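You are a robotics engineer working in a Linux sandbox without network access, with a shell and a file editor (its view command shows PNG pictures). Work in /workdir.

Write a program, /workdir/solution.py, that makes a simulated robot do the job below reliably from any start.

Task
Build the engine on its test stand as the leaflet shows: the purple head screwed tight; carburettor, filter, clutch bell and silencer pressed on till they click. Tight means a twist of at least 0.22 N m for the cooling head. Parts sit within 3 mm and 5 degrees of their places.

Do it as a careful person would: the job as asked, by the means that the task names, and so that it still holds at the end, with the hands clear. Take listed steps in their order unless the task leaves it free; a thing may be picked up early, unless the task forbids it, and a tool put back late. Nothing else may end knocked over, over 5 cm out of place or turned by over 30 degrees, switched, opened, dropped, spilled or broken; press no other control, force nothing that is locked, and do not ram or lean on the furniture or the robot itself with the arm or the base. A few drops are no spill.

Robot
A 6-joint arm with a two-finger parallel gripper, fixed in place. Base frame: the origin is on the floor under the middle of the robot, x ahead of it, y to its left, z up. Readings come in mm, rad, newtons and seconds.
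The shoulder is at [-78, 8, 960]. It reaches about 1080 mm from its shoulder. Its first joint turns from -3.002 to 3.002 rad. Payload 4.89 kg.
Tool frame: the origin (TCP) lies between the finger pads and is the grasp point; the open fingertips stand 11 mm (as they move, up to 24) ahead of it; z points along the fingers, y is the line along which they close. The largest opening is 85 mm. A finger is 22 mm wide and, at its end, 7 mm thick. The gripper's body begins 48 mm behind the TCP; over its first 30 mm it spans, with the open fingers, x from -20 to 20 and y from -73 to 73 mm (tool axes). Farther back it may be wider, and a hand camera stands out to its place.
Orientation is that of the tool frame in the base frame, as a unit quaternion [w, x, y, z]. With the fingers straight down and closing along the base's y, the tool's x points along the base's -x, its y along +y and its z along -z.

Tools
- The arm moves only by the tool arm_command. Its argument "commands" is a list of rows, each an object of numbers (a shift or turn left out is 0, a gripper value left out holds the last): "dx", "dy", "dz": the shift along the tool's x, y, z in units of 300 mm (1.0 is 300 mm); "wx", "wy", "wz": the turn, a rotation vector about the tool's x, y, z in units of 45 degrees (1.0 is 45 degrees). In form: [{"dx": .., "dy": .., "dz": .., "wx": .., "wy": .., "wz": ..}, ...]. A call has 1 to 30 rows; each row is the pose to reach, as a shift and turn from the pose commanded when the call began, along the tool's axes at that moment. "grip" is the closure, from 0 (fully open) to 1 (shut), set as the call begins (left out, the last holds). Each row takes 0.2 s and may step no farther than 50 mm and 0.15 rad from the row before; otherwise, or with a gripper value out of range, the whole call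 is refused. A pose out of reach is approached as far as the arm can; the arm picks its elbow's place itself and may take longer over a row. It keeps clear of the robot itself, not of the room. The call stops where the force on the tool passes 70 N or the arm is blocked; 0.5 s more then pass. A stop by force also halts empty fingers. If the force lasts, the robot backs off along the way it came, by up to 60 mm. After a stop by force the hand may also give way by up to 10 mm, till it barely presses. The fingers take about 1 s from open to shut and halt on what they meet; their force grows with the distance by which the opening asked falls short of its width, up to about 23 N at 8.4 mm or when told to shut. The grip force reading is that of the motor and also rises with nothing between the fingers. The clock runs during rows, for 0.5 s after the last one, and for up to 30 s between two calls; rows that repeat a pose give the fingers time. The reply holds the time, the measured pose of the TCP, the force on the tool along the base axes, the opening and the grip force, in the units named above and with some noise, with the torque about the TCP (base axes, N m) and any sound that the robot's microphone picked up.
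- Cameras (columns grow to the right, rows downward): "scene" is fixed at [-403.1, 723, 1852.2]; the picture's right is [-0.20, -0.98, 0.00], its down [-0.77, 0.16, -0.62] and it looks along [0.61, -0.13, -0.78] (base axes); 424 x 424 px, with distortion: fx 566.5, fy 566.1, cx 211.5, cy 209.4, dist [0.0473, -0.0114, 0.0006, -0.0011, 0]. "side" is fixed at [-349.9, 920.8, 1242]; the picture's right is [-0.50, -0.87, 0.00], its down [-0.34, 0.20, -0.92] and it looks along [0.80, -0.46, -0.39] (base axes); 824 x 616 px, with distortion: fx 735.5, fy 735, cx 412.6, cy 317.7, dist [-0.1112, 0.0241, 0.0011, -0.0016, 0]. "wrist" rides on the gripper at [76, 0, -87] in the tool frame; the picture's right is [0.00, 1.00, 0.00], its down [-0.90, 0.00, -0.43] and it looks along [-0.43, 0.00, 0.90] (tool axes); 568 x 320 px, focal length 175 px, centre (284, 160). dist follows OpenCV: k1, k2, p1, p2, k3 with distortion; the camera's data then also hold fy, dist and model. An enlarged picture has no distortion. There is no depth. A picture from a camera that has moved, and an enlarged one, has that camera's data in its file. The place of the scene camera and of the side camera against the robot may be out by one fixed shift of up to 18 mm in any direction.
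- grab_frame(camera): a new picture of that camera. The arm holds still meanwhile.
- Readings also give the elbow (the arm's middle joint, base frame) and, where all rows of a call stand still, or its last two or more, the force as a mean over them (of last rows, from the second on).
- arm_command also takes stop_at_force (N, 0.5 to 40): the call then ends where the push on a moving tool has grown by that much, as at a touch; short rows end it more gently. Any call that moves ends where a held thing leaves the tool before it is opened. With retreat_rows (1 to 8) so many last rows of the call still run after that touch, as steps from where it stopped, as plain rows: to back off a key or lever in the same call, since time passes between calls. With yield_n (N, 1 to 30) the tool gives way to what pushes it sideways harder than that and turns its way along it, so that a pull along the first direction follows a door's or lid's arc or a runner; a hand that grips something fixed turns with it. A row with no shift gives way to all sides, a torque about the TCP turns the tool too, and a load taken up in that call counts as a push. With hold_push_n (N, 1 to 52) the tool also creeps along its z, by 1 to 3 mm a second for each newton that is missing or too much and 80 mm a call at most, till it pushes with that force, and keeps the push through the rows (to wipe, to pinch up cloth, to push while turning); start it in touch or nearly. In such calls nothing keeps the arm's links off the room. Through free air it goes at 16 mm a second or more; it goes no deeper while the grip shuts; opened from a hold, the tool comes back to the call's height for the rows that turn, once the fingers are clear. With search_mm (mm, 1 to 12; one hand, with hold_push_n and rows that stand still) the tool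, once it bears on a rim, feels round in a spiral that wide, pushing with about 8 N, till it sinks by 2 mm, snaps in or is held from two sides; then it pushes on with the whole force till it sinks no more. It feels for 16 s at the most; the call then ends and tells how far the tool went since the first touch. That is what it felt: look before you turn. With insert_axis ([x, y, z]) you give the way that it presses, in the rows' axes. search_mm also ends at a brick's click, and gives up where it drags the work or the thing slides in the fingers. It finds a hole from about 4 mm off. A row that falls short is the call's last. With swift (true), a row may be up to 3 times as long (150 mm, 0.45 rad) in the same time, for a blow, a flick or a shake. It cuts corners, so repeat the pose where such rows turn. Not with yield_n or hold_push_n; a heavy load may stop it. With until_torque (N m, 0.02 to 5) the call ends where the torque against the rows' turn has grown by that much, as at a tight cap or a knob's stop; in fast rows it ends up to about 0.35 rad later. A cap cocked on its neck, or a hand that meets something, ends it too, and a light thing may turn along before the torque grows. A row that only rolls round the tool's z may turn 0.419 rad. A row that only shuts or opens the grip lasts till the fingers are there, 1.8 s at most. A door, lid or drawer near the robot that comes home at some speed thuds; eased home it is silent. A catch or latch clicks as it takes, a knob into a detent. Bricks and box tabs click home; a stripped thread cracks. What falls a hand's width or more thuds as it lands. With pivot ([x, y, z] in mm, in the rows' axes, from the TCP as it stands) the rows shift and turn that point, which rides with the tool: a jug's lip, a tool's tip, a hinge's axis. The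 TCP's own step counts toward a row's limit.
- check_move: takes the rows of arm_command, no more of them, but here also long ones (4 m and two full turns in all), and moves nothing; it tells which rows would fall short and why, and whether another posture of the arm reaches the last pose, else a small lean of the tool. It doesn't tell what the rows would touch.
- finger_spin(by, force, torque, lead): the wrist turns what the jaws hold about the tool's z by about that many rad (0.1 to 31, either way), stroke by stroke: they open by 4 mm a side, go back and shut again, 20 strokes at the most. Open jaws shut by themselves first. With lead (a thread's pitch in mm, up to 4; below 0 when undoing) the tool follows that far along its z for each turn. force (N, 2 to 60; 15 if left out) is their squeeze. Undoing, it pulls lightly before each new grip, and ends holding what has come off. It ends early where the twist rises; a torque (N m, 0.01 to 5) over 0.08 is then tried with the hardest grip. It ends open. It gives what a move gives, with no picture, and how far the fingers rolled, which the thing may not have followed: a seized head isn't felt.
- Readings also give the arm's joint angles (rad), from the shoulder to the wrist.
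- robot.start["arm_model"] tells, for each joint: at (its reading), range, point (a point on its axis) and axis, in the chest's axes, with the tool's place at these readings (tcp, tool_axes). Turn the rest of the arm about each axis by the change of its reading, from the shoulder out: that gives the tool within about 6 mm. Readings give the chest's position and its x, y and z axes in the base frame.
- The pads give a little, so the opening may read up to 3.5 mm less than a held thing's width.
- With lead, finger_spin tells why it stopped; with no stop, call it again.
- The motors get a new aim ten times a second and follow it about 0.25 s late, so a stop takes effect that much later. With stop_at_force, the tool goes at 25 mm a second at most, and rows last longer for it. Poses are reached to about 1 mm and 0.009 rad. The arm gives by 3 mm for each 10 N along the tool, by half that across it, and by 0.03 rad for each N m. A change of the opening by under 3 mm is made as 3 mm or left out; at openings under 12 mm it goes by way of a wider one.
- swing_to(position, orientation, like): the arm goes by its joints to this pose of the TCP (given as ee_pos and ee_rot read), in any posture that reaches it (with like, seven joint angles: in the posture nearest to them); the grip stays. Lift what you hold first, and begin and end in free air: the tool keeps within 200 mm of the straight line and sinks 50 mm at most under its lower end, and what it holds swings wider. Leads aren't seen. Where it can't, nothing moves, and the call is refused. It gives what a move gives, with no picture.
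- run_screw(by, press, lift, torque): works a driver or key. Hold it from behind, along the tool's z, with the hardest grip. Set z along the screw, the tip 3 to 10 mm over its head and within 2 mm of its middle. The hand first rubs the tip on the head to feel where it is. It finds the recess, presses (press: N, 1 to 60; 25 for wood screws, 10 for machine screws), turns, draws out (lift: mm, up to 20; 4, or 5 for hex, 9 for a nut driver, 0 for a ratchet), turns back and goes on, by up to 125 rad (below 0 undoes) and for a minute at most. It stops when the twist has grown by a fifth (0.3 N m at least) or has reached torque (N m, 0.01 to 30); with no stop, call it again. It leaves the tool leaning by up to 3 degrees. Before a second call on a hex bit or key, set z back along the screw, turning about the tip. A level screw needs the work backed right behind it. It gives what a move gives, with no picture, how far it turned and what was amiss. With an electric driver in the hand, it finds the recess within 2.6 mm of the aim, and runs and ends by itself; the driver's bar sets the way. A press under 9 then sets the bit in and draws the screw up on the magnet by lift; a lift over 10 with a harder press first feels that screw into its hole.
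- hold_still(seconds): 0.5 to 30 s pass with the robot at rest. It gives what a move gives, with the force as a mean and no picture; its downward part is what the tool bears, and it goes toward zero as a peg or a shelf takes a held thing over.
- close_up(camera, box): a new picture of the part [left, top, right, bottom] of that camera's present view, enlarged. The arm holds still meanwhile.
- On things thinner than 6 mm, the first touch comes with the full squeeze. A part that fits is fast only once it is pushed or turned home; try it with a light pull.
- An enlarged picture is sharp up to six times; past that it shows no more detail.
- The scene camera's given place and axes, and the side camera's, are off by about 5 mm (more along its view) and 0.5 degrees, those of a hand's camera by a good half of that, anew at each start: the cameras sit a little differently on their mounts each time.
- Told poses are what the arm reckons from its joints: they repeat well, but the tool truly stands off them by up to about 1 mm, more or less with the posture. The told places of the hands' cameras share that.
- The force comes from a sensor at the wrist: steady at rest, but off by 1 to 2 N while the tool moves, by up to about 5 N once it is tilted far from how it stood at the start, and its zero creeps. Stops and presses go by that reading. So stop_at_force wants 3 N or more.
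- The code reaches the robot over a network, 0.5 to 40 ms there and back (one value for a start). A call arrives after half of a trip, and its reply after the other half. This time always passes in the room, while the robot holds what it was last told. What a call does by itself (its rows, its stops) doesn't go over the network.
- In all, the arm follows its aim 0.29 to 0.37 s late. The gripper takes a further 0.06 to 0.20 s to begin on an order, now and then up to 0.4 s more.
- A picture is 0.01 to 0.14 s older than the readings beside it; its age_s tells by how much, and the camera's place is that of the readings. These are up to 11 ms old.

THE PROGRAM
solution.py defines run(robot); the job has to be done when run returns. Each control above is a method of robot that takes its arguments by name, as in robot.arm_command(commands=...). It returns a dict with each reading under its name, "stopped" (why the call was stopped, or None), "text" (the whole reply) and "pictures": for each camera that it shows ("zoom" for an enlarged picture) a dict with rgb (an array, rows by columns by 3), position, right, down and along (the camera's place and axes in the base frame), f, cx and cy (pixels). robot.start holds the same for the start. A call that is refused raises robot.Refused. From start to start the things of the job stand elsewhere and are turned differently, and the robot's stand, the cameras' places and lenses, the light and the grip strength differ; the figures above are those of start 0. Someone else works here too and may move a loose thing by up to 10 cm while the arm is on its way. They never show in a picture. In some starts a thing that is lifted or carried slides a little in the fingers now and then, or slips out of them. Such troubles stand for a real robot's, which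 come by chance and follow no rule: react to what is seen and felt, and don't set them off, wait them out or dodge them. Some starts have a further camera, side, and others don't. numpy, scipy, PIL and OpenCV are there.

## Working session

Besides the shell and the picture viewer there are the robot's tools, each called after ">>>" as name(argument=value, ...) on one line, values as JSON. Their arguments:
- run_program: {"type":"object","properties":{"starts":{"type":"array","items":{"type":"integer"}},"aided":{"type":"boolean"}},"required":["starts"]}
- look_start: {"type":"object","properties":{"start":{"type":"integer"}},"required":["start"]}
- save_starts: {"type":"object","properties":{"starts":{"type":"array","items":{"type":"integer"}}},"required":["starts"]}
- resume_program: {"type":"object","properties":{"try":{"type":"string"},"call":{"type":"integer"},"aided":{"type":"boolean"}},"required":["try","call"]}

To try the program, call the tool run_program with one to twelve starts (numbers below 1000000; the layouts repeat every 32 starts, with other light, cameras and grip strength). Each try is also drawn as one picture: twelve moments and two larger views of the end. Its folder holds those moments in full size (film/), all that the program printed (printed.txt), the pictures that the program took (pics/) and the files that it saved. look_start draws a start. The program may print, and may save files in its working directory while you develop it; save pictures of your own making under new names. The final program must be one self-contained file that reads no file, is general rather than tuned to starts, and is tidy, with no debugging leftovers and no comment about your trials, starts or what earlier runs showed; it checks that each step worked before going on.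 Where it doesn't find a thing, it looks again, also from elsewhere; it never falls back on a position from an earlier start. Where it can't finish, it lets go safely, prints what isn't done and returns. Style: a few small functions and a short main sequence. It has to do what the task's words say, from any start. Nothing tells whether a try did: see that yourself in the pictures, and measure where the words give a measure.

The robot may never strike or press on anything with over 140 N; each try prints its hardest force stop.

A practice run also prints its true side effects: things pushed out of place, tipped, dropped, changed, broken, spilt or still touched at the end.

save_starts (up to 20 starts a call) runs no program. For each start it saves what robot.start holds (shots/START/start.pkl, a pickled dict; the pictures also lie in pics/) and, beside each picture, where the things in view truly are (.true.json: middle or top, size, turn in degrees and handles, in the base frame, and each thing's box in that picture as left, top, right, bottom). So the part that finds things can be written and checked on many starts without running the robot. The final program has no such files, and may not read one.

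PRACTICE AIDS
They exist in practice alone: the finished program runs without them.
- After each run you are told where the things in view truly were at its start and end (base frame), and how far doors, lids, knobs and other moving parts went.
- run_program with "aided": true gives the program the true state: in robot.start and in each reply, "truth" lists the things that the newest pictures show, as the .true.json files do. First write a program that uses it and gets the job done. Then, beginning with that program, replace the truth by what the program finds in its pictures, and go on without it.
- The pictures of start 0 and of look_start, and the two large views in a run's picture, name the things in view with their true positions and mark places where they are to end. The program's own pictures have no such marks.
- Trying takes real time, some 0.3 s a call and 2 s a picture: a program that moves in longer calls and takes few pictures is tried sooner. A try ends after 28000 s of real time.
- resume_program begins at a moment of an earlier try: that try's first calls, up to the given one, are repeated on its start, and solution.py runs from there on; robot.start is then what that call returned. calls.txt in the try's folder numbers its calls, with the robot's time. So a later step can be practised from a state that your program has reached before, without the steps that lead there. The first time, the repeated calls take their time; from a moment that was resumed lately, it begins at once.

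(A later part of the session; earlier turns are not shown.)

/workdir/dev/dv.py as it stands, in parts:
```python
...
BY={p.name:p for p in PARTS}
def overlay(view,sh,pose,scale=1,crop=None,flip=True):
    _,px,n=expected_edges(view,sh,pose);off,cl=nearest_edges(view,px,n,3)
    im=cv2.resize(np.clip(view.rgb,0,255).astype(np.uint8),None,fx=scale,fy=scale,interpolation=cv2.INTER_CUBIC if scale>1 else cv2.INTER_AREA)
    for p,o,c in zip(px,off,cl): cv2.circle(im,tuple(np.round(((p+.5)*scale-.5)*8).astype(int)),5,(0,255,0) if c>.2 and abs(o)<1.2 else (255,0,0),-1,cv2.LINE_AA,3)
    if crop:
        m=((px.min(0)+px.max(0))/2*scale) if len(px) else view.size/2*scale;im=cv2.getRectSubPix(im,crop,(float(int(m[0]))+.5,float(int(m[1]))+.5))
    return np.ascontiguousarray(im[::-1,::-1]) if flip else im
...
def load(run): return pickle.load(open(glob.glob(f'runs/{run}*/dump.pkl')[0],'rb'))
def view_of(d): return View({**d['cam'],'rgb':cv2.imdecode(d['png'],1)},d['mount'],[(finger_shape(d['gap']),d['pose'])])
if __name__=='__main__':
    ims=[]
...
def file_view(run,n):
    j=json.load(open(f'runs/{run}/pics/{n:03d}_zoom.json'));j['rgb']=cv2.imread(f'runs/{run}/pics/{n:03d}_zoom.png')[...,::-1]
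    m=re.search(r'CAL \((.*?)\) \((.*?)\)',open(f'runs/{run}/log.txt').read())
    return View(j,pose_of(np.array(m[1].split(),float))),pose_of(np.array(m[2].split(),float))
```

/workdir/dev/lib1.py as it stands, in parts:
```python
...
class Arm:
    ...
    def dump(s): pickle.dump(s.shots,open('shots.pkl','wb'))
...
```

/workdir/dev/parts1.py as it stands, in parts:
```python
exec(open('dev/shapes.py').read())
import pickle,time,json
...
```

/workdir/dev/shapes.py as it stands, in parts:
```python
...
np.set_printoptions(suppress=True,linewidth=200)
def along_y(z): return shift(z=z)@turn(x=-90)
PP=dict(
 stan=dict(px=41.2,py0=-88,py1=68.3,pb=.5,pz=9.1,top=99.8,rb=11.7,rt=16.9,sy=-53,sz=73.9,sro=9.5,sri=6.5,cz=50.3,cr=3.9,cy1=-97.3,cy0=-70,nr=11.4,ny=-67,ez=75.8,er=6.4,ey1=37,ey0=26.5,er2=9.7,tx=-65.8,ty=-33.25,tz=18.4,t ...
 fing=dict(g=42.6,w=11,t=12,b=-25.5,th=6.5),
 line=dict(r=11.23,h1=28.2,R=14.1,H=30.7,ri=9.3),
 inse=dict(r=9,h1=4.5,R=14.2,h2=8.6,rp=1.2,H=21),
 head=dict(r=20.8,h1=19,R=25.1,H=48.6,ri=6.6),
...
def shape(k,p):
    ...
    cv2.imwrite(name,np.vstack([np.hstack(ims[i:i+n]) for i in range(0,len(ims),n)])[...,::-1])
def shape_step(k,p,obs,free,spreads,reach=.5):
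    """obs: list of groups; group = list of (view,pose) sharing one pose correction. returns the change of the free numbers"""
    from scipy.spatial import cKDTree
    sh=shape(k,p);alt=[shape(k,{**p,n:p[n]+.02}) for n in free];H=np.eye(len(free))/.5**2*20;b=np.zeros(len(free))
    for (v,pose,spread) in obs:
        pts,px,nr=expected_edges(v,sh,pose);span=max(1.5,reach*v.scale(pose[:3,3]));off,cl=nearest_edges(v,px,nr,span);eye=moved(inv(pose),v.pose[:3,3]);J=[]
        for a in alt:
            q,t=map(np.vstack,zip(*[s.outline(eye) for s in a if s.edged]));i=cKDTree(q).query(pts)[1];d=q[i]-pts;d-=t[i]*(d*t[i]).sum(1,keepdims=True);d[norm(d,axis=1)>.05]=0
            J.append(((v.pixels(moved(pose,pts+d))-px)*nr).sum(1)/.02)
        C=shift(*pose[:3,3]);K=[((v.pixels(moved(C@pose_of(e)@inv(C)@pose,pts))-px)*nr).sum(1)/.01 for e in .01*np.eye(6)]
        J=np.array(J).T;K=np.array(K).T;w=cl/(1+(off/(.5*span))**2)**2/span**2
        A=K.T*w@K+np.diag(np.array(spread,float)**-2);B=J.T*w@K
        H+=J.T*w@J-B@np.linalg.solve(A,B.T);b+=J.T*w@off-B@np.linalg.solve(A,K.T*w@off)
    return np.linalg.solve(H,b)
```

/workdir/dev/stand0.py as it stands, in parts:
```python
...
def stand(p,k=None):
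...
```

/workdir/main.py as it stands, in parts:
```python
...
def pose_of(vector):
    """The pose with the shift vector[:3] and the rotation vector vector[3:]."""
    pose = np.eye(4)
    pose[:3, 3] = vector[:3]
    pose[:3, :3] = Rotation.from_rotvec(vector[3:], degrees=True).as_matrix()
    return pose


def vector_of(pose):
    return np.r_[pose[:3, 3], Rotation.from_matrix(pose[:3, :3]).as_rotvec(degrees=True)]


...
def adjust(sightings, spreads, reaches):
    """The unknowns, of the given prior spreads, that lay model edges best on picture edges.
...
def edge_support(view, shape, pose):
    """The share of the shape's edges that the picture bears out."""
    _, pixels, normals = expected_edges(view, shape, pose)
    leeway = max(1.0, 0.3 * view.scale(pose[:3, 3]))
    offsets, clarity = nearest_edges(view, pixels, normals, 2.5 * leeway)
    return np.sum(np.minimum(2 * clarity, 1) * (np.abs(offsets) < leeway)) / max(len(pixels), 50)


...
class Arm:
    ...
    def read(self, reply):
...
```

View /workdir/v/m.png

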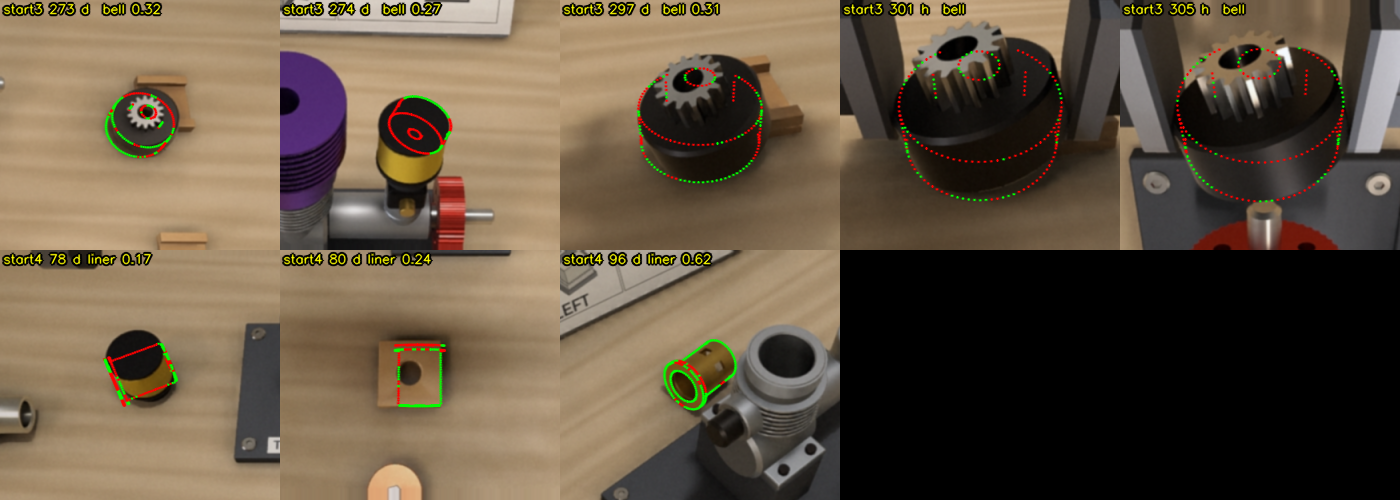

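```bash
cd /workdir && export OMP_NUM_THREADS=1 && python3 - <<'EOF'
import pickle
S=pickle.load(open('runs/009_start1/shots.pkl','rb'))
for k,t in S['truth'].items():
    if k in('leaf','tank','line','inse','head','carb','filt','flyw','bell','sile'): print(k,t.get('size'),end='; ')
EOF
cat > dev/refit.py <<'EOF'
from dv import *
import main
src=open('dev/shapes.py').read();exec(src[src.index('def along_y'):src.index('def overlay')]);exec(src[src.index('def shape_step'):])
def cal_views(run):
    out=[]
    for f in sorted(glob.glob(f'runs/{run}/pics/*_zoom.json'))[:25]:
        v,st=file_view(run,int(f.split('/')[-1][:3]))
        if v.told[2,3]<1030: out.append(v)
    return out[:6],st
def cal(views,stand,sh):
    def sf(i):
        c=views[i].told
        return lambda u:c@inv(c@m0@pose_of(u[:6]))@stand@pose_of(u[6:12]+u[12+6*i:18+6*i])
    m0=inv(views[0].told)@views[0].pose
    for v in views: v.pose=v.told
    sg=[(v,sh,sf(i)) for i,v in enumerate(views)]
    u=adjust(sg,(3,3,5,.3,.3,.3,8,8,.01,0,0,2)+((.4,)*3+(.03,)*3)*6,(2,1,.6,.5))
    m=m0@pose_of(u[:6]);es=np.mean([edge_support(v,sh,f(u)) for v,_,f in sg])
    for v in views: v.pose=v.told@m
    return m,stand@pose_of(u[6:12]),[stand@pose_of(u[6:12]+u[12+6*i:18+6*i]) for i in range(6)],es,u[12:].reshape(6,6)[:,:3]
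if __name__=='__main__':
  runs=[f'012_start{s}' for s in (1,2,3,4,5,6,7,29)];V={r:list(cal_views(r)) for r in runs}
  for r in runs: V[r][1][2,3]=740
  p=dict(PP['stan'])
  for k in p:
    if k not in('pb','pz','top','sz','cz','ez','tz'): p[k]*=1.018
  p.update(sy=-54,tx=-67,ty=-34,pz=8.2,tz=17.8,pb=0)
  for it in range(4):
    obs=[];M={};O=[]
    for r in runs:
        m,st,ps,es,o=cal(*V[r],shape('stan',p));V[r][1]=st;M[r]=(m,st);O.append(o)
        obs+=[(v,q,(.3,.3,.3,.02,.02,.02)) for v,q in zip(V[r][0],ps)]
        if it==3: print(r,vector_of(m).round(2),vector_of(st).round(1),round(es,2))
    free=[k for k in p if k not in('sy','tx','ty')]
    for j in range(2):
      for k,d in zip(free,shape_step('stan',p,obs,free,None,.9 if it<2 else .6)): p[k]+=d
  print({k:round(float(v),2) for k,v in p.items()});print(np.mean(O,0).round(2).tolist())
  pickle.dump((p,M),open('dev/cal4.pkl','wb'))
EOF
timeout 570 python3 dev/refit.py
```

```text
line [28.0, 28.0, 31.0]; inse [29.0, 29.0, 21.0]; flyw [39.0, 39.0, 12.0]; tank [56.0, 34.0, 44.0]; head [50.0, 50.0, 49.0]; carb [18.0, 34.0, 36.0]; filt [30.0, 30.0, 36.0]; sile [27.0, 27.0, 104.0]; bell [34.0, 34.0, 22.0]; 012_start1 [-0.59  0.54  3.28 -0.3   0.02  0.12] [490.7 760.5 740.   -0.   -0.   45.1] 0.86
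012_start2 [ 1.71  3.5   4.99 -0.36 -0.09  0.29] [596.9 583.7 740.   -0.    0.   45.1] 0.87
012_start3 [-3.66 -1.84  4.66 -0.04  0.06 -0.17] [526.7 583.  740.   -0.    0.   45.2] 0.85
012_start4 [-0.19 -0.01 -0.6   0.   -0.23 -0.16] [935.  140.5 740.    0.    0.    0.2] 0.85
012_start5 [ 0.87 -0.07  3.5   0.03 -0.07  0.05] [491.5 618.7 740.   -0.    0.   45. ] 0.81
012_start6 [ 0.96 -2.45 -3.64 -0.23  0.14  0.09] [562.3 690.  740.    0.    0.   45. ] 0.84
012_start7 [ 0.12 -0.12  1.06 -0.26  0.09  0.13] [526.9 653.2 740.   -0.    0.   45.1] 0.83
012_start29 [ 2.57  0.73 -4.83 -0.16  0.04 -0.22] [934.9 140.3 740.   -0.    0.    0.2] 0.85
{'px': 41.94, 'py0': -89.96, 'py1': 69.73, 'pb': 0.25, 'pz': 8.04, 'top': 99.75, 'rb': 11.75, 'rt': 17.3, 'sy': -54.0, 'sz': 73.75, 'sro': 9.53, 'sri': 6.33, 'cz': 50.0, 'cr': 3.97, 'cy1': -99.09, 'cy0': -71.26, 'nr': 11.61, 'ny': -68.04, 'ez': 75.79, 'er': 6.38, 'ey1': 37.73, 'ey0': 27.07, 'er2': 9.92, 'tx': -67.0, 'ty': -34.0, 'tz': 17.69, 'tox': 21.47, 'toy': 32.51, 'tix': 17.4, 'tiy': 28.41, 'lx0': -39.08, 'lx1': -29.75, 'ly0': 1.74, 'ly1': 52.12}
[[0.01, -0.14, 0.12], [-0.05, 0.11, -0.06], [-0.02, -0.01, -0.22], [0.13, -0.01, -0.03], [-0.04, -0.1, -0.1], [-0.02, 0.15, 0.07]]
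```

```bash
cd /workdir && wc -l src/*.py dev/*.py && cat mk.sh && cat src/a_geom.py src/b_things.py
```

```text
   162 src/a_geom.py
   219 src/b_things.py
   222 src/c_vision.py
   118 src/d_arm.py
   377 src/e_job.py
    12 dev/aim.py
    21 dev/cal1.py
    21 dev/cal2.py
    31 dev/cal3.py
    11 dev/dd.py
    31 dev/dv.py
     5 dev/ed.py
    39 dev/exp1.py
    51 dev/exp2.py
    19 dev/exp3.py
    20 dev/fing0.py
   109 dev/fit0.py
    71 dev/hooks.py
    49 dev/lib0.py
    38 dev/lib1.py
    17 dev/ov.py
    49 dev/parts0.py
    33 dev/parts1.py
    33 dev/plan.py
     5 dev/quiet.py
    16 dev/reach.py
    38 dev/refit.py
    60 dev/shapes.py
    10 dev/st.py
    37 dev/stand0.py
     9 dev/summ.py
    10 dev/summ2.py
    17 dev/t.py
    27 dev/tri.py
    12 dev/u.py
    15 dev/u2.py
  2014 total
#!/bin/bash
cd /workdir; cat src/[a-e]_*.py > main.py; cat main.py "$@" > solution.py; python3 -c "import solution"
"""Builds the model engine on its test stand, in the order of the leaflet.

Things are found by fitting simple solid models to pictures of the hand camera.
Lengths are in mm, angles in degrees, and a pose is a 4 x 4 matrix.
"""
from dataclasses import dataclass, replace
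from functools import cached_property, lru_cache
from itertools import islice, product
from operator import itemgetter

import cv2
import numpy as np
from numpy.linalg import inv, norm
from scipy.spatial.transform import Rotation

first = itemgetter(0)


# ---------------------------------------------------------------- poses

def pose_of(vector):
    """The pose with the shift vector[:3] and the rotation vector vector[3:]."""
    pose = np.eye(4)
    pose[:3, 3] = vector[:3]
    pose[:3, :3] = Rotation.from_rotvec(vector[3:], degrees=True).as_matrix()
    return pose


def vector_of(pose):
    return np.r_[pose[:3, 3], Rotation.from_matrix(pose[:3, :3]).as_rotvec(degrees=True)]


def shift(x=0, y=0, z=0):
    return pose_of([x, y, z, 0, 0, 0])


def turn(x=0, y=0, z=0):
    return pose_of([0, 0, 0, x, y, z])


def moved(pose, points):
    return points @ pose[:3, :3].T + pose[:3, 3]


def placed(pose, position):
    """The same orientation at another position."""
    return shift(*(position - pose[:3, 3])) @ pose


def distance(a, b):
    """How far two poses are apart, a degree counting as a millimetre."""
    return norm(vector_of(inv(a) @ b))


def unit(vectors):
    return vectors / np.maximum(norm(vectors, axis=-1, keepdims=True), 1e-9)


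def bearing(vector):
    return np.degrees(np.arctan2(vector[1], vector[0]))


def angle_between(a, b):
    return np.degrees(np.arccos(np.clip(a @ b, -1, 1)))


def wrapped(angle, period=360):
    return (angle + period / 2) % period - period / 2


# ---------------------------------------------------------------- solids

class Solid:
    """A simple body, or a hole in one. One that is not `edged` only hides things."""

    def __init__(self, paint, bevel=0.0, place=np.eye(4), hole=False, edged=True):
        self.paint, self.bevel, self.hole, self.edged = paint, bevel, hole, edged
        self.place, self.to_own = place, inv(place)

    def outline(self, eye):
        """Points and directions of the edges that an eye would see, hidden ones included."""
        eye = moved(self.to_own, eye)
        points, one, other = self.creases
        sight = eye - points
        facing = [np.abs((face * sight).sum(1, keepdims=True)) for face in (one, other)]
        points = points + self.bevel * (unit(facing[1] * one + facing[0] * other) - one - other)
        points, directions = map(np.vstack, zip((points, np.cross(one, other)), *self.flanks(eye)))
        return moved(self.place, points), directions @ self.place[:3, :3].T

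    def flanks(self, eye):
        return []


class Block(Solid):
    def __init__(self, low, high, paint, **options):
        super().__init__(paint, **options)
        self.low, self.high = np.array(low), np.array(high)
        size, rows = self.high - self.low, []
        for axis, a, b in product(range(3), (0, 1), (0, 1)):
            for share in np.linspace(0, 1, int(size[axis] / 1.5) + 1)[1:-1]:
                rows.append([self.low + size * np.roll([share, a, b], axis),
                             np.roll([0, 2 * a - 1, 0], axis), np.roll([0, 0, 2 * b - 1], axis)])
        self.creases = np.transpose(rows, (1, 0, 2))

    def contains(self, points, margin):
        points = moved(self.to_own, points)
        return ((points > self.low + margin) & (points < self.high - margin)).all(-1)


class Drum(Solid):
    """A cylinder or cone along z; `rims` lists the ends (0, 1) that show as an edge."""

    def __init__(self, ends, radius, paint, rims=(0, 1), **options):
        super().__init__(paint, **options)
        self.ends, self.radii = np.array(ends), np.ones(2) * radius
        rows = []
        for end in rims:
            for angle in np.linspace(0, 2 * np.pi, int(5 * self.radii[end]) + 4, endpoint=False):
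                outward = np.array([np.cos(angle), np.sin(angle), 0])
                rows.append([outward * self.radii[end] + [0, 0, self.ends[end]],
                             outward, [0, 0, 2 * end - 1]])
        self.creases = np.reshape(rows, (-1, 3, 3)).transpose(1, 0, 2)

    def contains(self, points, margin):
        x, y, z = np.moveaxis(moved(self.to_own, points), -1, 0)
        return ((z > self.ends[0] + margin) & (z < self.ends[1] - margin)
                & (np.hypot(x, y) < np.interp(z, self.ends, self.radii) - margin))

    def flanks(self, eye):
        length = self.ends[1] - self.ends[0]
        slope = (self.radii[1] - self.radii[0]) / length
        cosine = (self.radii[0] + slope * (eye[2] - self.ends[0])) / max(norm(eye[:2]), 1e-9)
        for side in (-1, 1) if abs(cosine) < 1 else ():
            angle = np.arctan2(eye[1], eye[0]) + side * np.arccos(cosine)
            a, b = np.c_[self.radii * np.cos(angle), self.radii * np.sin(angle), self.ends]
            points = np.linspace(a, b, int(length / 1.2) + 1)[1:-1]
            yield points, np.tile(unit(b - a), (len(points), 1))


def filled(shape, points, margin=0.0):
    """For each point, the index of the solid of the shape that fills it, or -1."""
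    index = np.full(points.shape[:-1], -1)
    for i, solid in enumerate(shape):
        index[solid.contains(points, -margin if solid.hole else margin + 0.45 * solid.bevel)] = (
            -1 if solid.hole else i)
    return index


def crease_points(shape):
    return np.vstack([moved(solid.place, solid.creases[0][::4]) for solid in shape])


def in_sight(points, eye, bodies):
    """Which points no (shape, pose) of the bodies hides from the eye."""
    toward = unit(eye - points)[:, None]
    from_point = np.r_[0:6:0.75, 6:30:2, 30:110:5][:, None]
    from_eye = np.minimum(np.r_[50:130:6], norm(eye - points, axis=1)[:, None])[..., None]
    rays = np.hstack([points[:, None] + toward * from_point, eye - toward * from_eye])
    return np.all([(filled(shape, moved(inv(pose), rays), 0.15) < 0).all(1)
                   for shape, pose in bodies], axis=0)


# ---------------------------------------------------------------- the hand and the things

DOWN = turn(y=180)      # fingers down, camera on the near side
BENCH_GUESS = 740       # height of a workbench; measured once the stand is found
PLAY = 14               # how much wider than a part the fingers open

# Redness, yellowness and brightness against the bench's wood: means, then spreads.
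PAINTS = {
    "wood": ((0.01, 0.02, -0.25), (0.13, 0.18, 0.8)),
    "slate": ((-0.17, -0.3, -1.0), (0.17, 0.22, 0.8)),
    "black": ((-0.06, -0.15, -1.75), (0.25, 0.35, 0.75)),
    "white": ((-0.1, -0.15, 0.05), (0.12, 0.18, 0.7)),
    "steel": ((-0.08, -0.13, -0.4), (0.2, 0.3, 1.3)),
    "teeth": ((-0.03, -0.05, -0.9), (0.25, 0.35, 1.6)),
    "silver": ((-0.12, -0.2, -0.1), (0.11, 0.17, 0.8)),
    "brass": ((0.15, 0.55, -0.5), (0.17, 0.3, 0.9)),
    "yellow": ((0.12, 0.9, -0.25), (0.18, 0.42, 0.8)),
    "copper": ((0.34, 0.28, -0.45), (0.16, 0.22, 0.8)),
    "green": ((-0.75, 0.2, -0.55), (0.38, 0.3, 0.8)),
    "purple": ((0.4, -1.0, -0.8), (0.3, 0.5, 1.2)),
    "red": ((1.08, 0.12, -0.55), (0.45, 0.4, 1.0)),
}


def fingertip(gap):
    """How far the fingertips stand ahead of the TCP at this opening."""
    return np.interp(gap, [17, 34, 51, 68, 85], [24.3, 23.2, 21, 16.8, 11])


@lru_cache
def finger_shape(gap):
    side, tip = gap / 2, fingertip(gap)
    finger = [((-11, side, tip - 38), (11, side + 7, tip)),
              ((-8, side + 5, tip - 38), (8, side + 16, tip - 6)),
              ((-14, side + 2, tip - 55), (14, side + 31, tip - 32)),
              ((-20, side / 2 + 5, -95), (20, side / 2 + 52, tip - 52))]
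    return [Block(*box, "black", place=turn(z=way)) for box in finger for way in (0, 180)]


@lru_cache
def hand_shape(gap):
    body, camera = Drum((-200, -75), 39, "black"), Block((40, -22, -125), (106, 22, -77), "black")
    return [*finger_shape(gap), body, camera]


@dataclass(eq=False)
class Grip:
    """A way to hold a part: at `height` on its axis, which the fingertips pass by `past`."""
    width: float
    height: float
    past: float
    lean: float = 0         # of the hand, from the part's axis
    spin: float = 0         # of the hand, about the part's axis
    aside: float = 0        # of the fingers' middle, from the place held

    @cached_property
    def pose(self):
        """The tool's pose in the part's frame."""
        return (turn(z=self.spin) @ shift(z=self.height) @ turn(y=self.lean)
                @ shift(-self.aside, 0, fingertip(self.width) - self.past) @ DOWN)


@dataclass(eq=False)
class Rest:
    """A way to lie on the bench, with the centre at `height`; `step` is 360 for a round outline."""
    height: float
    tilt: float = 0
    roll: float = 0
    step: int = 15

    @cached_property
    def attitude(self):
        return turn(y=-self.tilt) @ turn(z=self.roll)


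@dataclass(eq=False)
class Thing:
    name: str
    shape: list
    centre: np.ndarray
    radius: float           # of a ball round the centre that takes it in
    telling: tuple          # the paints by which it is sought
    rests: list             # the usual one first


@dataclass(eq=False)
class Part(Thing):
    """A part's origin is the middle of its leading end; it goes on along its own -z."""
    grips: list             # in which it can be fitted
    waists: list            # where else it can be held, to move it or to turn it over
    twins: list             # the turns that leave it looking the same
    seat: np.ndarray        # its final pose on the stand
    depth: float            # its way from first touch to the seat
    joint: str              # "loose", "thread" or "click"
    standoff: float = 12    # from where it is offered to its first touch

    @cached_property
    def other_grips(self):
        """The waists, taken at every lean at which the fingers miss the rest of the part."""
        grips = [replace(waist, lean=lean) for waist in self.waists for lean in range(-175, 185, 5)]
        return [grip for grip in grips if filled(
            finger_shape(grip.width), moved(inv(grip.pose), crease_points(self.shape)), 0.6).max() < 0]


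@dataclass
class Hold:
    """A part in the fingers: its pose in the tool's frame, and that pose as the camera sees it."""
    part: Part
    grip: Grip
    pose: np.ndarray
    seen: np.ndarray


def middle(length):
    return np.array([0, 0, length / 2])


def spins(step):
    return [turn(z=angle) for angle in range(0, 360, step)]


def level(y, z, way):
    """A frame on the stand whose z runs level, along way * y, and whose x points up."""
    return shift(0, y, z) @ turn(z=-90 * way) @ turn(y=-90)


# The stand's frame lies on the bench under the cylinder: x away from the tray, z up.
STAND = Thing(
    "test stand",
    [Block((-41.25, -88.4, 1.2), (41.25, 68.5, 9.1), "slate", bevel=1),
     Block((-90, -68, 0), (-39, 2, 9.4), "slate", edged=False),
     Block((-38.45, 1.8, 8.1), (-29.3, 51.3, 9.1), "white"),
     Block((-26, -16, 8), (26, 16, 49), "slate", edged=False),
     Drum((-20, 20), 19, "steel", place=level(0, 50, 1), edged=False),
     Drum((50, 86), 20, "steel", edged=False),
     Drum((80, 99.5), 16.9, "steel", bevel=1.5),
     Drum((10, 66.9), 11.4, "steel", bevel=1.5, place=level(0, 50.2, -1)),
     Drum((60, 97.3), 3.9, "steel", bevel=1, place=level(0, 50.2, -1)),
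     Drum((55, 73.7), 9.3, "steel", rims=(1,), bevel=1, place=shift(y=-53)),
     Drum((10, 26.6), 9.8, "steel", bevel=0.8, place=level(0, 75.7, 1)),
     Drum((20, 37.15), 6.35, "black", bevel=0.8, place=level(0, 75.7, 1)),
     Block((-87, -65.35, 9.1), (-44.8, -1.4, 18.5), "white", bevel=0.5),
     Block((-83, -61.3, 9.1), (-48.8, -5.45, 18.5), "white", hole=True),
     Drum((68, 99.5), 11.75, "steel", rims=(1,), hole=True),
     Drum((63, 73.7), 6.4, "steel", rims=(1,), hole=True, place=shift(y=-53))],
    np.array([-10, -15, 10]), 100, ("slate",), [Rest(10, step=8)])

TANK = Part(
    "fuel tank",
    [Block((-16.7, -27.4, 0), (16.7, 27.4, 38.5), "white", bevel=2.2),
     Drum((38.5, 44.2), 10.7, "green", bevel=0.6)],
    middle(44), 39, ("green", "white"),
    [Rest(22, step=12), Rest(17, 90), Rest(28, 90, 90), Rest(22, 180)],
    grips=[Grip(34, 30, 8, spin=90), Grip(56, 30, 8)], waists=[Grip(34, 22, 4, spin=90), Grip(56, 22, 4)],
    twins=spins(180), seat=shift(-65.9, -33.4, 9.1), depth=9.4, joint="loose")
LINER = Part(
    "cylinder liner",
    [Drum((0, 29), 11.35, "brass", rims=(0,), bevel=0.5), Drum((28.05, 30.4), 14.1, "brass", bevel=0.3),
     Drum((0, 30.4), 9.35, "brass", hole=True)],
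    middle(30.4), 21, ("brass",), [Rest(15.2, step=360), Rest(12.8, 84.4), Rest(15.2, 180, step=360)],
    grips=[Grip(28.5, 28, 2.5)], waists=[Grip(28.5, 29, 5), Grip(22.7, 14, 3)],
    twins=spins(15), seat=shift(z=71.5), depth=27.5, joint="loose")
INSERT = Part(
    "glow plug insert",
    [Drum((0, 6), 9, "copper", rims=(0,), bevel=0.5), Drum((4.4, 8.75), 14.3, "copper", bevel=0.4),
     Drum((8, 15), 4.3, "steel", edged=False), Drum((14, 21), 1.15, "steel", rims=(1,))],
    middle(21), 18, ("copper",), [Rest(10.5, step=360), Rest(8.5, 137)],
    grips=[Grip(28.7, 6.5, 2.5)], waists=[Grip(28.7, 7, 1.5, aside=aside) for aside in (-6, 6)],
    twins=spins(15), seat=shift(z=97.6), depth=4.2, joint="loose")
HEAD = Part(
    "cooling head",
    [Drum((0, 20), 21.3, "purple", rims=(0,), bevel=0.5), Drum((19.3, 48.45), 25.25, "purple", bevel=0.4),
     Drum((0, 48.45), 6.7, "purple", rims=(1,), hole=True)],
    middle(48.4), 35, ("purple",), [Rest(24.2, step=360), Rest(25.5, 90), Rest(24.2, 180, step=360)],
    grips=[Grip(51.5, 36, 9)], waists=[Grip(51.5, 34, 7)],
    twins=spins(15), seat=shift(z=92.8), depth=4.2, joint="thread", standoff=28)
CARBURETTOR = Part(
    "carburettor",
    [Drum((0, 12), 6.25, "steel", rims=(0,), bevel=0.5),
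     Drum((-16.7, 16.7), 3.4, "brass", bevel=0.5, place=level(0, 18.3, 1)),
     Block((-8.8, -10.7, 10.8), (8.8, 10.7, 25.8), "black", bevel=1.8),
     Drum((24, 35.1), 6.85, "black", rims=(1,), bevel=1)],
    middle(35), 21, ("black",), [Rest(17.5), Rest(8.9, 90), Rest(17.5, 180)],
    grips=[Grip(13.6, 30.5, 3.5, spin=spin) for spin in (0, -25, 25)],
    waists=[Grip(17.8, 19, 3, spin=90), Grip(33.6, 18.3, 2)],
    twins=spins(180), seat=shift(0, -53, 63.1) @ turn(z=90), depth=10.6, joint="click")
FILTER = Part(
    "air filter",
    [Drum((0, 11), 10.7, "black", rims=(0,), bevel=0.5), Drum((9.9, 12.5), 14.75, "black", bevel=0.5),
     Drum((12.5, 33.4), 14.1, "yellow"), Drum((33.4, 35), 14.75, "black", bevel=0.5)],
    middle(35), 23, ("black", "yellow"), [Rest(17.5, step=360), Rest(14.7, 90), Rest(17.5, 180, step=360)],
    grips=[Grip(29.3, 24, 9)], waists=[Grip(29.3, 23, 5)],
    twins=spins(15), seat=shift(0, -53, 90) @ turn(z=90), depth=9.4, joint="click")
FLYWHEEL = Part(
    "flywheel",
    [Drum((0, 11.75), 19.35, "red"), Drum((0, 11.75), 4, "red", hole=True)],
    middle(11.75), 20.5, ("red",), [Rest(22.5, 90), Rest(5.9, step=360)],
    grips=[Grip(39.2, 7, 9, lean=65), Grip(39.2, 9, 2, lean=-30, spin=180, aside=-4)], waists=[Grip(39.2, 6, 5)],
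    twins=[flip @ spin for flip in (np.eye(4), shift(z=11.75) @ turn(x=180)) for spin in spins(5)],
    seat=level(-70.8, 50.2, -1), depth=27, joint="loose")
BELL = Part(
    "clutch bell",
    [Drum((0, 13.5), 16.55, "black", bevel=1), Drum((13.5, 22), 8.9, "teeth", rims=()),
     Drum((0, 22), 3.9, "black", hole=True)],
    middle(22), 20, ("black",), [Rest(19.7, 90), Rest(11, step=360), Rest(11, 180, step=360)],
    grips=[Grip(33.5, 14.5, 9, lean=65), Grip(33.5, 10, 3, lean=-30, spin=180, aside=-4)],
    waists=[Grip(33.5, 8, 3)], twins=spins(5), seat=level(-82.6, 50.2, -1), depth=16, joint="click")
SILENCER = Part(
    "silencer",
    [Drum((0, 15.3), 9.75, "silver", rims=(0,)), Drum((15.3, 27.2), (9.75, 13.7), "silver", rims=()),
     Drum((27.2, 77.5), 13.7, "silver", rims=()), Drum((77.5, 93.1), (13.7, 6), "silver", rims=(1,)),
     Drum((93.1, 103.4), 3.9, "silver", rims=(1,))],
    middle(103.4), 53, ("silver",), [Rest(16.7, 90, step=8)],
    grips=[Grip(27.3, 46, 7, lean=90)], waists=[Grip(27.3, 50, 5)],
    twins=spins(5), seat=level(26.9, 75.7, 1), depth=9.8, joint="click")

PARTS = [TANK, LINER, INSERT, HEAD, CARBURETTOR, FILTER, FLYWHEEL, BELL, SILENCER]
```

```bash
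cd /workdir && cat src/c_vision.py src/d_arm.py
```

```text
# ---------------------------------------------------------------- pictures

class View:
    """A picture, its camera's pose, and the bodies known to stand in the way."""

    def __init__(self, picture, mount=np.eye(4), obstacles=()):
        axes = np.c_[picture["right"], picture["down"], picture["along"]]
        self.told = pose_of([*picture["position"], *Rotation.from_matrix(axes).as_rotvec(True)])
        self.pose, self.obstacles = self.told @ mount, list(obstacles)
        self.focal, self.middle = picture["f"], np.array([picture["cx"], picture["cy"]]) - 0.5
        self.rgb = cv2.GaussianBlur(np.asarray(picture["rgb"], np.float32), (0, 0), 0.9)
        self.size = np.array(self.rgb.shape[1::-1])

    def pixels(self, points):
        points = moved(inv(self.pose), points)
        return points[..., :2] / np.maximum(points[..., 2:], 1) * self.focal + self.middle

    def rays(self, pixels):
        flat = (pixels - self.middle) / self.focal
        return unit(flat @ self.pose[:3, :2].T + self.pose[:3, 2])

    def on_level(self, pixel, height):
        ray, eye = self.rays(pixel), self.pose[:3, 3]
        return eye + ray * (height - eye[2]) / np.minimum(ray[..., 2:], -0.01)

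    def scale(self, point):
        """Pixels per mm at the point."""
        return self.focal / max(moved(inv(self.pose), point)[2], 50)

    def grid(self, point, radius):
        """A square grid of pixels over what lies within the radius round the point."""
        ticks = np.linspace(-radius, radius, 28) * self.scale(point)
        return self.pixels(point) + np.dstack(np.meshgrid(ticks, ticks))

    def shows(self, pixels):
        return ((pixels > 2) & (pixels < self.size - 3)).all(-1)

    @cached_property
    def tint(self):
        """Redness, yellowness and brightness of each pixel, against those of the bench's wood."""
        red, green, blue = np.moveaxis(np.log(self.rgb + 10), -1, 0)
        tint = np.dstack([red - green, green - blue, np.log(self.rgb.max(-1) + 10)])
        wood = (red > green + 0.03) & (green > blue + 0.1) & (self.rgb[..., 1] > 60)
        return tint - np.median(tint[wood], axis=0) if wood.any() else tint

    @lru_cache(maxsize=6)
    def edge_maps(self, leeway):
        """How clearly an edge runs near each pixel, for eight directions of its normal."""
        image = np.log(self.rgb + 25)
        across, down = (cv2.Sobel(image, -1, *order) / 8 for order in ((1, 0), (0, 1)))
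        whole = np.sqrt((across ** 2 + down ** 2).sum(-1)) + 1e-6
        maps = np.float32([(norm(across * np.cos(a) + down * np.sin(a), axis=-1) / whole) ** 6
                           * np.clip(whole / 0.05 - 0.25, 0, 1) for a in np.arange(8) * np.pi / 8])
        return np.array([cv2.GaussianBlur(cv2.dilate(m, np.ones((leeway, leeway))), (0, 0), 0.5 + leeway / 2)
                         for m in maps])


def sample(image, pixels):
    x, y = np.moveaxis(pixels.astype(np.float32), -1, 0)
    return cv2.remap(image, x, y, cv2.INTER_LINEAR, borderMode=cv2.BORDER_REPLICATE)


def contrast(tints):
    return cv2.morphologyEx(tints, cv2.MORPH_GRADIENT, np.ones((3, 3))).max(-1)


def likeness(tint, paint):
    mean, spread = np.float32(PAINTS[paint])
    return 1 / (1 + (((tint - mean) / spread) ** 2).sum(-1) ** 2)


def expected_edges(view, shape, pose):
    """The shape's visible edge points (in its own frame), their pixels and image normals."""
    eye = view.pose[:3, 3]
    outlines = [solid.outline(moved(inv(pose), eye)) for solid in shape if solid.edged]
    points, directions = map(np.vstack, zip(*outlines))
    pixels = view.pixels(moved(pose, points))
    along = view.pixels(moved(pose, points + directions)) - pixels
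    keep = view.shows(pixels) & (norm(along, axis=1) > 0.2 * view.scale(pose[:3, 3]))
    keep[keep] = in_sight(moved(pose, points[keep]), eye, [(shape, pose), *view.obstacles])
    return points[keep], pixels[keep], unit(along[keep, ::-1] * [1, -1])


def nearest_edges(view, pixels, normals, reach):
    """How far along its normal each pixel's likeliest edge lies, and how clear it is (0 to 1)."""
    if not len(pixels):
        return np.zeros(0), np.zeros(0)
    steps = np.arange(-reach - 1, reach + 1.1, 0.5)
    lines = pixels[:, None] + steps[:, None] * normals[:, None]
    sideways = normals[:, None, ::-1] * [1, -1]
    tones = np.mean([sample(view.rgb, lines + k * sideways) for k in (-2, 0, 2)], axis=0)
    slope = norm(tones[:, 2:] - tones[:, :-2], axis=2) / np.sqrt(tones.mean((1, 2)) + 20)[:, None]
    before, here, after = slope[:, :-2], slope[:, 1:-1], slope[:, 2:]
    peaks = here * (here >= before) * (here > after)
    best = np.arange(len(pixels)), (peaks * np.exp(-2 * (steps[2:-2] / reach) ** 2)).argmax(1)
    fraction = (before - after)[best] / np.minimum((before - 2 * here + after)[best], -1e-6)
    return steps[2:-2][best[1]] + np.clip(fraction, -1, 1) / 4, np.clip(2 * peaks[best] - 0.3, 0, 1)


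def adjust(sightings, spreads, reaches):
    """The unknowns, of the given prior spreads, that lay model edges best on picture edges.

    Each sighting is (view, shape, function from the unknowns to the shape's pose); edges are
    sought within each of the reaches (mm) in turn.
    """
    spreads = np.maximum(spreads, 1e-4)
    unknowns = np.zeros(len(spreads))
    for reach in reaches:
        equations = []
        for view, shape, pose_for in sightings:
            pose = pose_for(unknowns)
            points, pixels, normals = expected_edges(view, shape, pose)
            span = max(1.5, reach * view.scale(pose[:3, 3]))
            offsets, clarity = nearest_edges(view, pixels, normals, span)
            slopes = [((view.pixels(moved(pose_for(unknowns + step), points)) - pixels) * normals)
                      .sum(1) / 0.01 for step in 0.01 * np.eye(len(spreads))]
            equations.append((np.transpose(slopes), offsets, clarity, np.full(len(points), span)))
        slopes, offsets, clarity, spans = map(np.concatenate, zip(*equations))
        change = np.zeros(len(spreads))
        for softness in (1, 0.7, 0.5, 0.4, 0.4):
            weights = clarity / (1 + ((offsets - slopes @ change) / (softness * spans)) ** 2) ** 2
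            weighted = slopes.T * weights / spans ** 2
            change = np.linalg.solve(weighted @ slopes + np.diag(spreads ** -2),
                                     weighted @ offsets - unknowns / spreads ** 2)
        unknowns = unknowns + change
    return unknowns


def refine(view, shape, pose, axes, spreads, reaches=(2.5, 1.6, 1, 0.6, 0.4)):
    """The pose, shifted along and turned about the given axes till it fits the picture."""
    def pose_for(unknowns):
        return axes @ pose_of(unknowns) @ inv(axes) @ pose
    return pose_for(adjust([(view, shape, pose_for)], spreads, reaches))


def best_slide(view, shape, pose, reach):
    """The shift in pixels, of up to reach mm, that suits the shape's edges best, and its merit."""
    _, pixels, normals = expected_edges(view, shape, pose)
    if len(pixels) < 20:
        return np.zeros(2), 0.0
    span, sparse = int(reach * view.scale(pose[:3, 3])) + 1, len(pixels) // 150 + 1
    stride = span // 18 + 1
    steps = np.arange(-span, span + 1, stride)
    x, y = np.rint(pixels[::sparse].T).astype(int)[..., None, None]
    way = np.rint(bearing(normals[::sparse].T) / 22.5).astype(int)[:, None, None] % 8
    merit = view.edge_maps(stride | 1)[way, np.clip(y + steps[:, None], 0, view.size[1] - 1),
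                                       np.clip(x + steps, 0, view.size[0] - 1)].mean(0)
    row, column = np.unravel_index(merit.argmax(), merit.shape)
    return steps[[column, row]], merit.max()


def edge_support(view, shape, pose):
    """The share of the shape's edges that the picture bears out."""
    _, pixels, normals = expected_edges(view, shape, pose)
    leeway = max(1.0, 0.3 * view.scale(pose[:3, 3]))
    offsets, clarity = nearest_edges(view, pixels, normals, 2.5 * leeway)
    return np.sum(np.minimum(2 * clarity, 1) * (np.abs(offsets) < leeway)) / max(len(pixels), 50)


def paints_seen(view, thing, pose):
    """For a grid of pixels on and around the thing, the paint expected and the tint seen."""
    eye, centre = view.pose[:3, 3], moved(pose, thing.centre)
    pixels = view.grid(centre, 1.1 * thing.radius)
    depths = norm(centre - eye) + np.linspace(-1, 1, 50)[:, None] * thing.radius
    index = filled(thing.shape, moved(inv(pose), eye + view.rays(pixels)[..., None, :] * depths))
    nearest = np.take_along_axis(index, (index >= 0).argmax(-1)[..., None], -1)[..., 0]
    paints = np.array([solid.paint for solid in thing.shape] + ["wood"])[nearest]
    return paints, sample(view.tint, pixels), view.shows(pixels)


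def paint_support(view, thing, pose):
    """How well the thing's colours and gear teeth, and the wood around it, agree with the picture."""
    paints, tints, shown = paints_seen(view, thing, pose)
    names, counts = np.unique(paints, return_counts=True)
    shares = [np.mean((likeness(tints, name) * shown)[paints == name]) for name in names]
    support = np.exp(np.average(np.log(np.add(shares, 0.02)), weights=np.minimum(counts, 30)))
    if any(solid.paint == "teeth" for solid in thing.shape):
        ridged = contrast(tints)[paints == "teeth"] > 0.4
        support *= np.sqrt((ridged.sum() + 3) / (ridged.size + 10))
    return support


def islands(view, centre, width):
    """Points, level with the centre, where something narrower than `width` lies on the wood."""
    cell = 2.5
    ticks = np.arange(-520, 520, cell)
    points = centre + np.stack(np.broadcast_arrays(ticks, ticks[:, None], 0), axis=-1)
    pixels = view.pixels(points)
    foreign = 1 - likeness(sample(view.tint, pixels), "wood") * view.shows(pixels)
    disc = cv2.getStructuringElement(cv2.MORPH_ELLIPSE, (int(width / cell) | 1,) * 2)
    large = cv2.morphologyEx(np.uint8(cv2.blur(foreign, (9, 9)) > 0.45), cv2.MORPH_OPEN, disc)
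    heat = cv2.GaussianBlur(foreign * (1 - cv2.dilate(large, None, iterations=2)), (0, 0), width / cell / 12)
    while heat.max() > 0.45:
        column, row = cv2.minMaxLoc(heat)[3]
        yield points[row, column]
        cv2.circle(heat, (column, row), int(0.45 * width / cell), 0, -1)


def shows_paint(view, thing, point):
    """Whether there is a patch of one of the thing's telling paints near the point."""
    tints = sample(view.tint, view.grid(point, 0.7 * thing.radius))
    return any(np.mean(likeness(tints, paint) > 0.45) > 0.04 for paint in thing.telling)


def detect(view, thing, rests, point, bench_height):
    """The likeliest pose of the thing, in one of the rests near the point, as (score, pose)."""
    def resting(pixel):
        centre = view.on_level(pixel, bench_height + rest.height)
        return shift(*centre) @ spin @ rest.attitude @ shift(*-thing.centre)

    start, trials, found = view.pixels(point), [], [(0.0, None)]
    for rest in rests if shows_paint(view, thing, point) else ():
        for spin in spins(rest.step):
            slide, merit = best_slide(view, thing.shape, resting(start), 0.8 * thing.radius)
            trials.append((merit, resting(start + slide)))
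    for _, pose in sorted(trials, key=first, reverse=True)[:3 + 3 * len(rests)]:
        pose = refine(view, thing.shape, pose, shift(*moved(pose, thing.centre)),
                      (5, 5, 0, 0, 0, 10), thing.radius * np.array([0.12, 0.08, 0.05, 0.03, 0.02]))
        found.append((edge_support(view, thing.shape, pose) * paint_support(view, thing, pose), pose))
    return max(found, key=first)


# ---------------------------------------------------------------- the arm

class Trouble(Exception):
    """A step did not work out."""


class Arm:
    """Moves by absolute poses. `pose` is the tool's measured pose, `aim` the commanded one."""

    def __init__(self, robot):
        self.robot, self.sounds, self.hold = robot, [], None
        self.mount = self.aim = np.eye(4)
        self.read(robot.start)
        self.aim = self.pose
        self.camera = View(robot.start["pictures"]["wrist"])
        self.camera.pose = inv(self.pose) @ self.camera.pose
        self.shoulder = np.add(robot.start["chest position"], robot.start["arm_model"]["point"][0])

    def posture(self, tool):
        """How many mm of the arm's length this pose leaves to spare, and the wrist's twist in it."""
        wrist = tool[:3, 3] - 242 * tool[:3, 2] - self.shoulder
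        side = turn(z=bearing(wrist) - np.degrees(np.arcsin(133 / max(norm(wrist[:2]), 133))))[:3, 1]
        link = unit(np.cross(tool[:3, 2], side))
        return 817 - norm(wrist - 133 * side - 100 * link), bearing(-link @ tool[:3, :3])

    def reaches(self, tool):
        spare, twist = self.posture(tool)
        return spare > 4 and abs(twist) < 165

    def within_reach(self, tool):
        inward = shift(*unit((self.shoulder - tool[:3, 3])[:2]))
        while self.posture(tool)[0] < 6:
            tool = inward @ tool
        return tool

    def read(self, reply):
        w, x, y, z = reply["ee_rot"]
        self.pose = pose_of([*reply["ee_pos"], *Rotation.from_quat([x, y, z, w]).as_rotvec(True)])
        self.gap, self.force = reply["finger_gap"], np.array(reply["ft_force"])
        self.sounds += [str(reply["heard"])] if reply.get("heard") else []
        slack = np.repeat([0.7, 0.3], 3)
        self.aim = self.pose @ pose_of(np.clip(vector_of(inv(self.pose) @ self.aim), -slack, slack))
        return reply

    def command(self, steps, **options):
        units = np.repeat([300, 45], 3)
        rows = [dict(zip(("dx", "dy", "dz", "wx", "wy", "wz"), (step / units).tolist())) for step in steps]
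        reply = self.robot.arm_command(commands=rows, **options)
        self.aim = self.aim @ pose_of(steps[-1])
        self.read(reply)
        if self.hold and self.gap < self.hold.grip.width - 8:
            self.hold = None
            raise Trouble("it slipped out of the fingers")
        return reply

    def stay(self, rows, **options):
        return self.command(np.zeros((rows, 6)), **options)

    def slide(self, goal, pace, settle=0, **options):
        """Goes straight toward the goal at `pace` mm a row; tells whether nothing stopped it."""
        while True:
            way = vector_of(inv(self.aim) @ goal)
            count = int(max(norm(way[:3]) / pace, norm(way[3:]) / min(pace, 8))) + 1
            shares = np.minimum(np.arange(1, count + settle + 1) / count, 1)[:30]
            if self.command(np.outer(shares, way), **options)["stopped"]:
                return False
            if count <= 30:
                return True

    def move(self, goal, pace=40, settle=2, **options):
        """A move through free air, which has to arrive."""
        self.slide(goal, pace, settle, **options)
        if distance(self.pose, goal) > 6:
            raise Trouble("the hand did not get where it was sent")

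    def travel(self, goal, height):
        """Up to the height, across, and down; a wide turn goes the way that the wrist allows."""
        start, end = (self.within_reach(placed(pose, [*pose[:2, 3], max(height, pose[2, 3])]))
                      for pose in (self.aim, goal))
        twist = self.posture(end)[1] - self.posture(start)[1]
        shares = np.linspace(0, 1, int(abs(twist) / 120) + 1, endpoint=False)
        between = [placed(turn(z=share * twist) @ start, (start + share * (end - start))[:3, 3]) for share in shares]
        for stop in map(self.within_reach, [*between, end]):
            if min(distance(stop, self.aim), distance(stop, goal)) > 1:
                self.move(stop, settle=0)
        self.move(goal)

    def open_to(self, gap):
        self.stay(1, grip=float(np.clip(1 - gap / 85, 0, 1)))

    def push(self, direction, force, rows, **options):
        axis = (self.aim[:3, :3].T @ direction).tolist()
        return self.stay(rows, hold_push_n=force, insert_axis=axis, **options)

    def ease(self):
        """Backs off by as much as the arm has given, so that it does not spring when it lets go."""
        for _ in range(4):
            if norm(self.force) > 4:
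                give = self.aim[:3, :3].T @ self.force * [0.15, 0.15, 0.3]
                self.command(np.tile([*give, 0, 0, 0], (2, 1)))

    def picture(self, box, obstacles=()):
        box = np.clip(box, 0, np.tile(self.camera.size, 2)).tolist()
        picture = self.robot.close_up(camera="wrist", box=box)["pictures"]["zoom"]
        return View(picture, self.mount, [(finger_shape(self.gap), self.pose), *obstacles])

    def overview(self):
        return self.picture([40, 0, 528, 275])

    def look(self, point, radius, obstacles=()):
        """An enlarged view of what lies within the radius round the point."""
        point = moved(inv(self.pose), point)
        half = np.minimum(max(radius * self.camera.scale(point), 27) * np.array([1.775, 1]),
                          self.camera.size / 2)
        pixel = np.clip(self.camera.pixels(point), half, self.camera.size - half)
        return self.picture([*(pixel - half), *(pixel + half)], obstacles)
```

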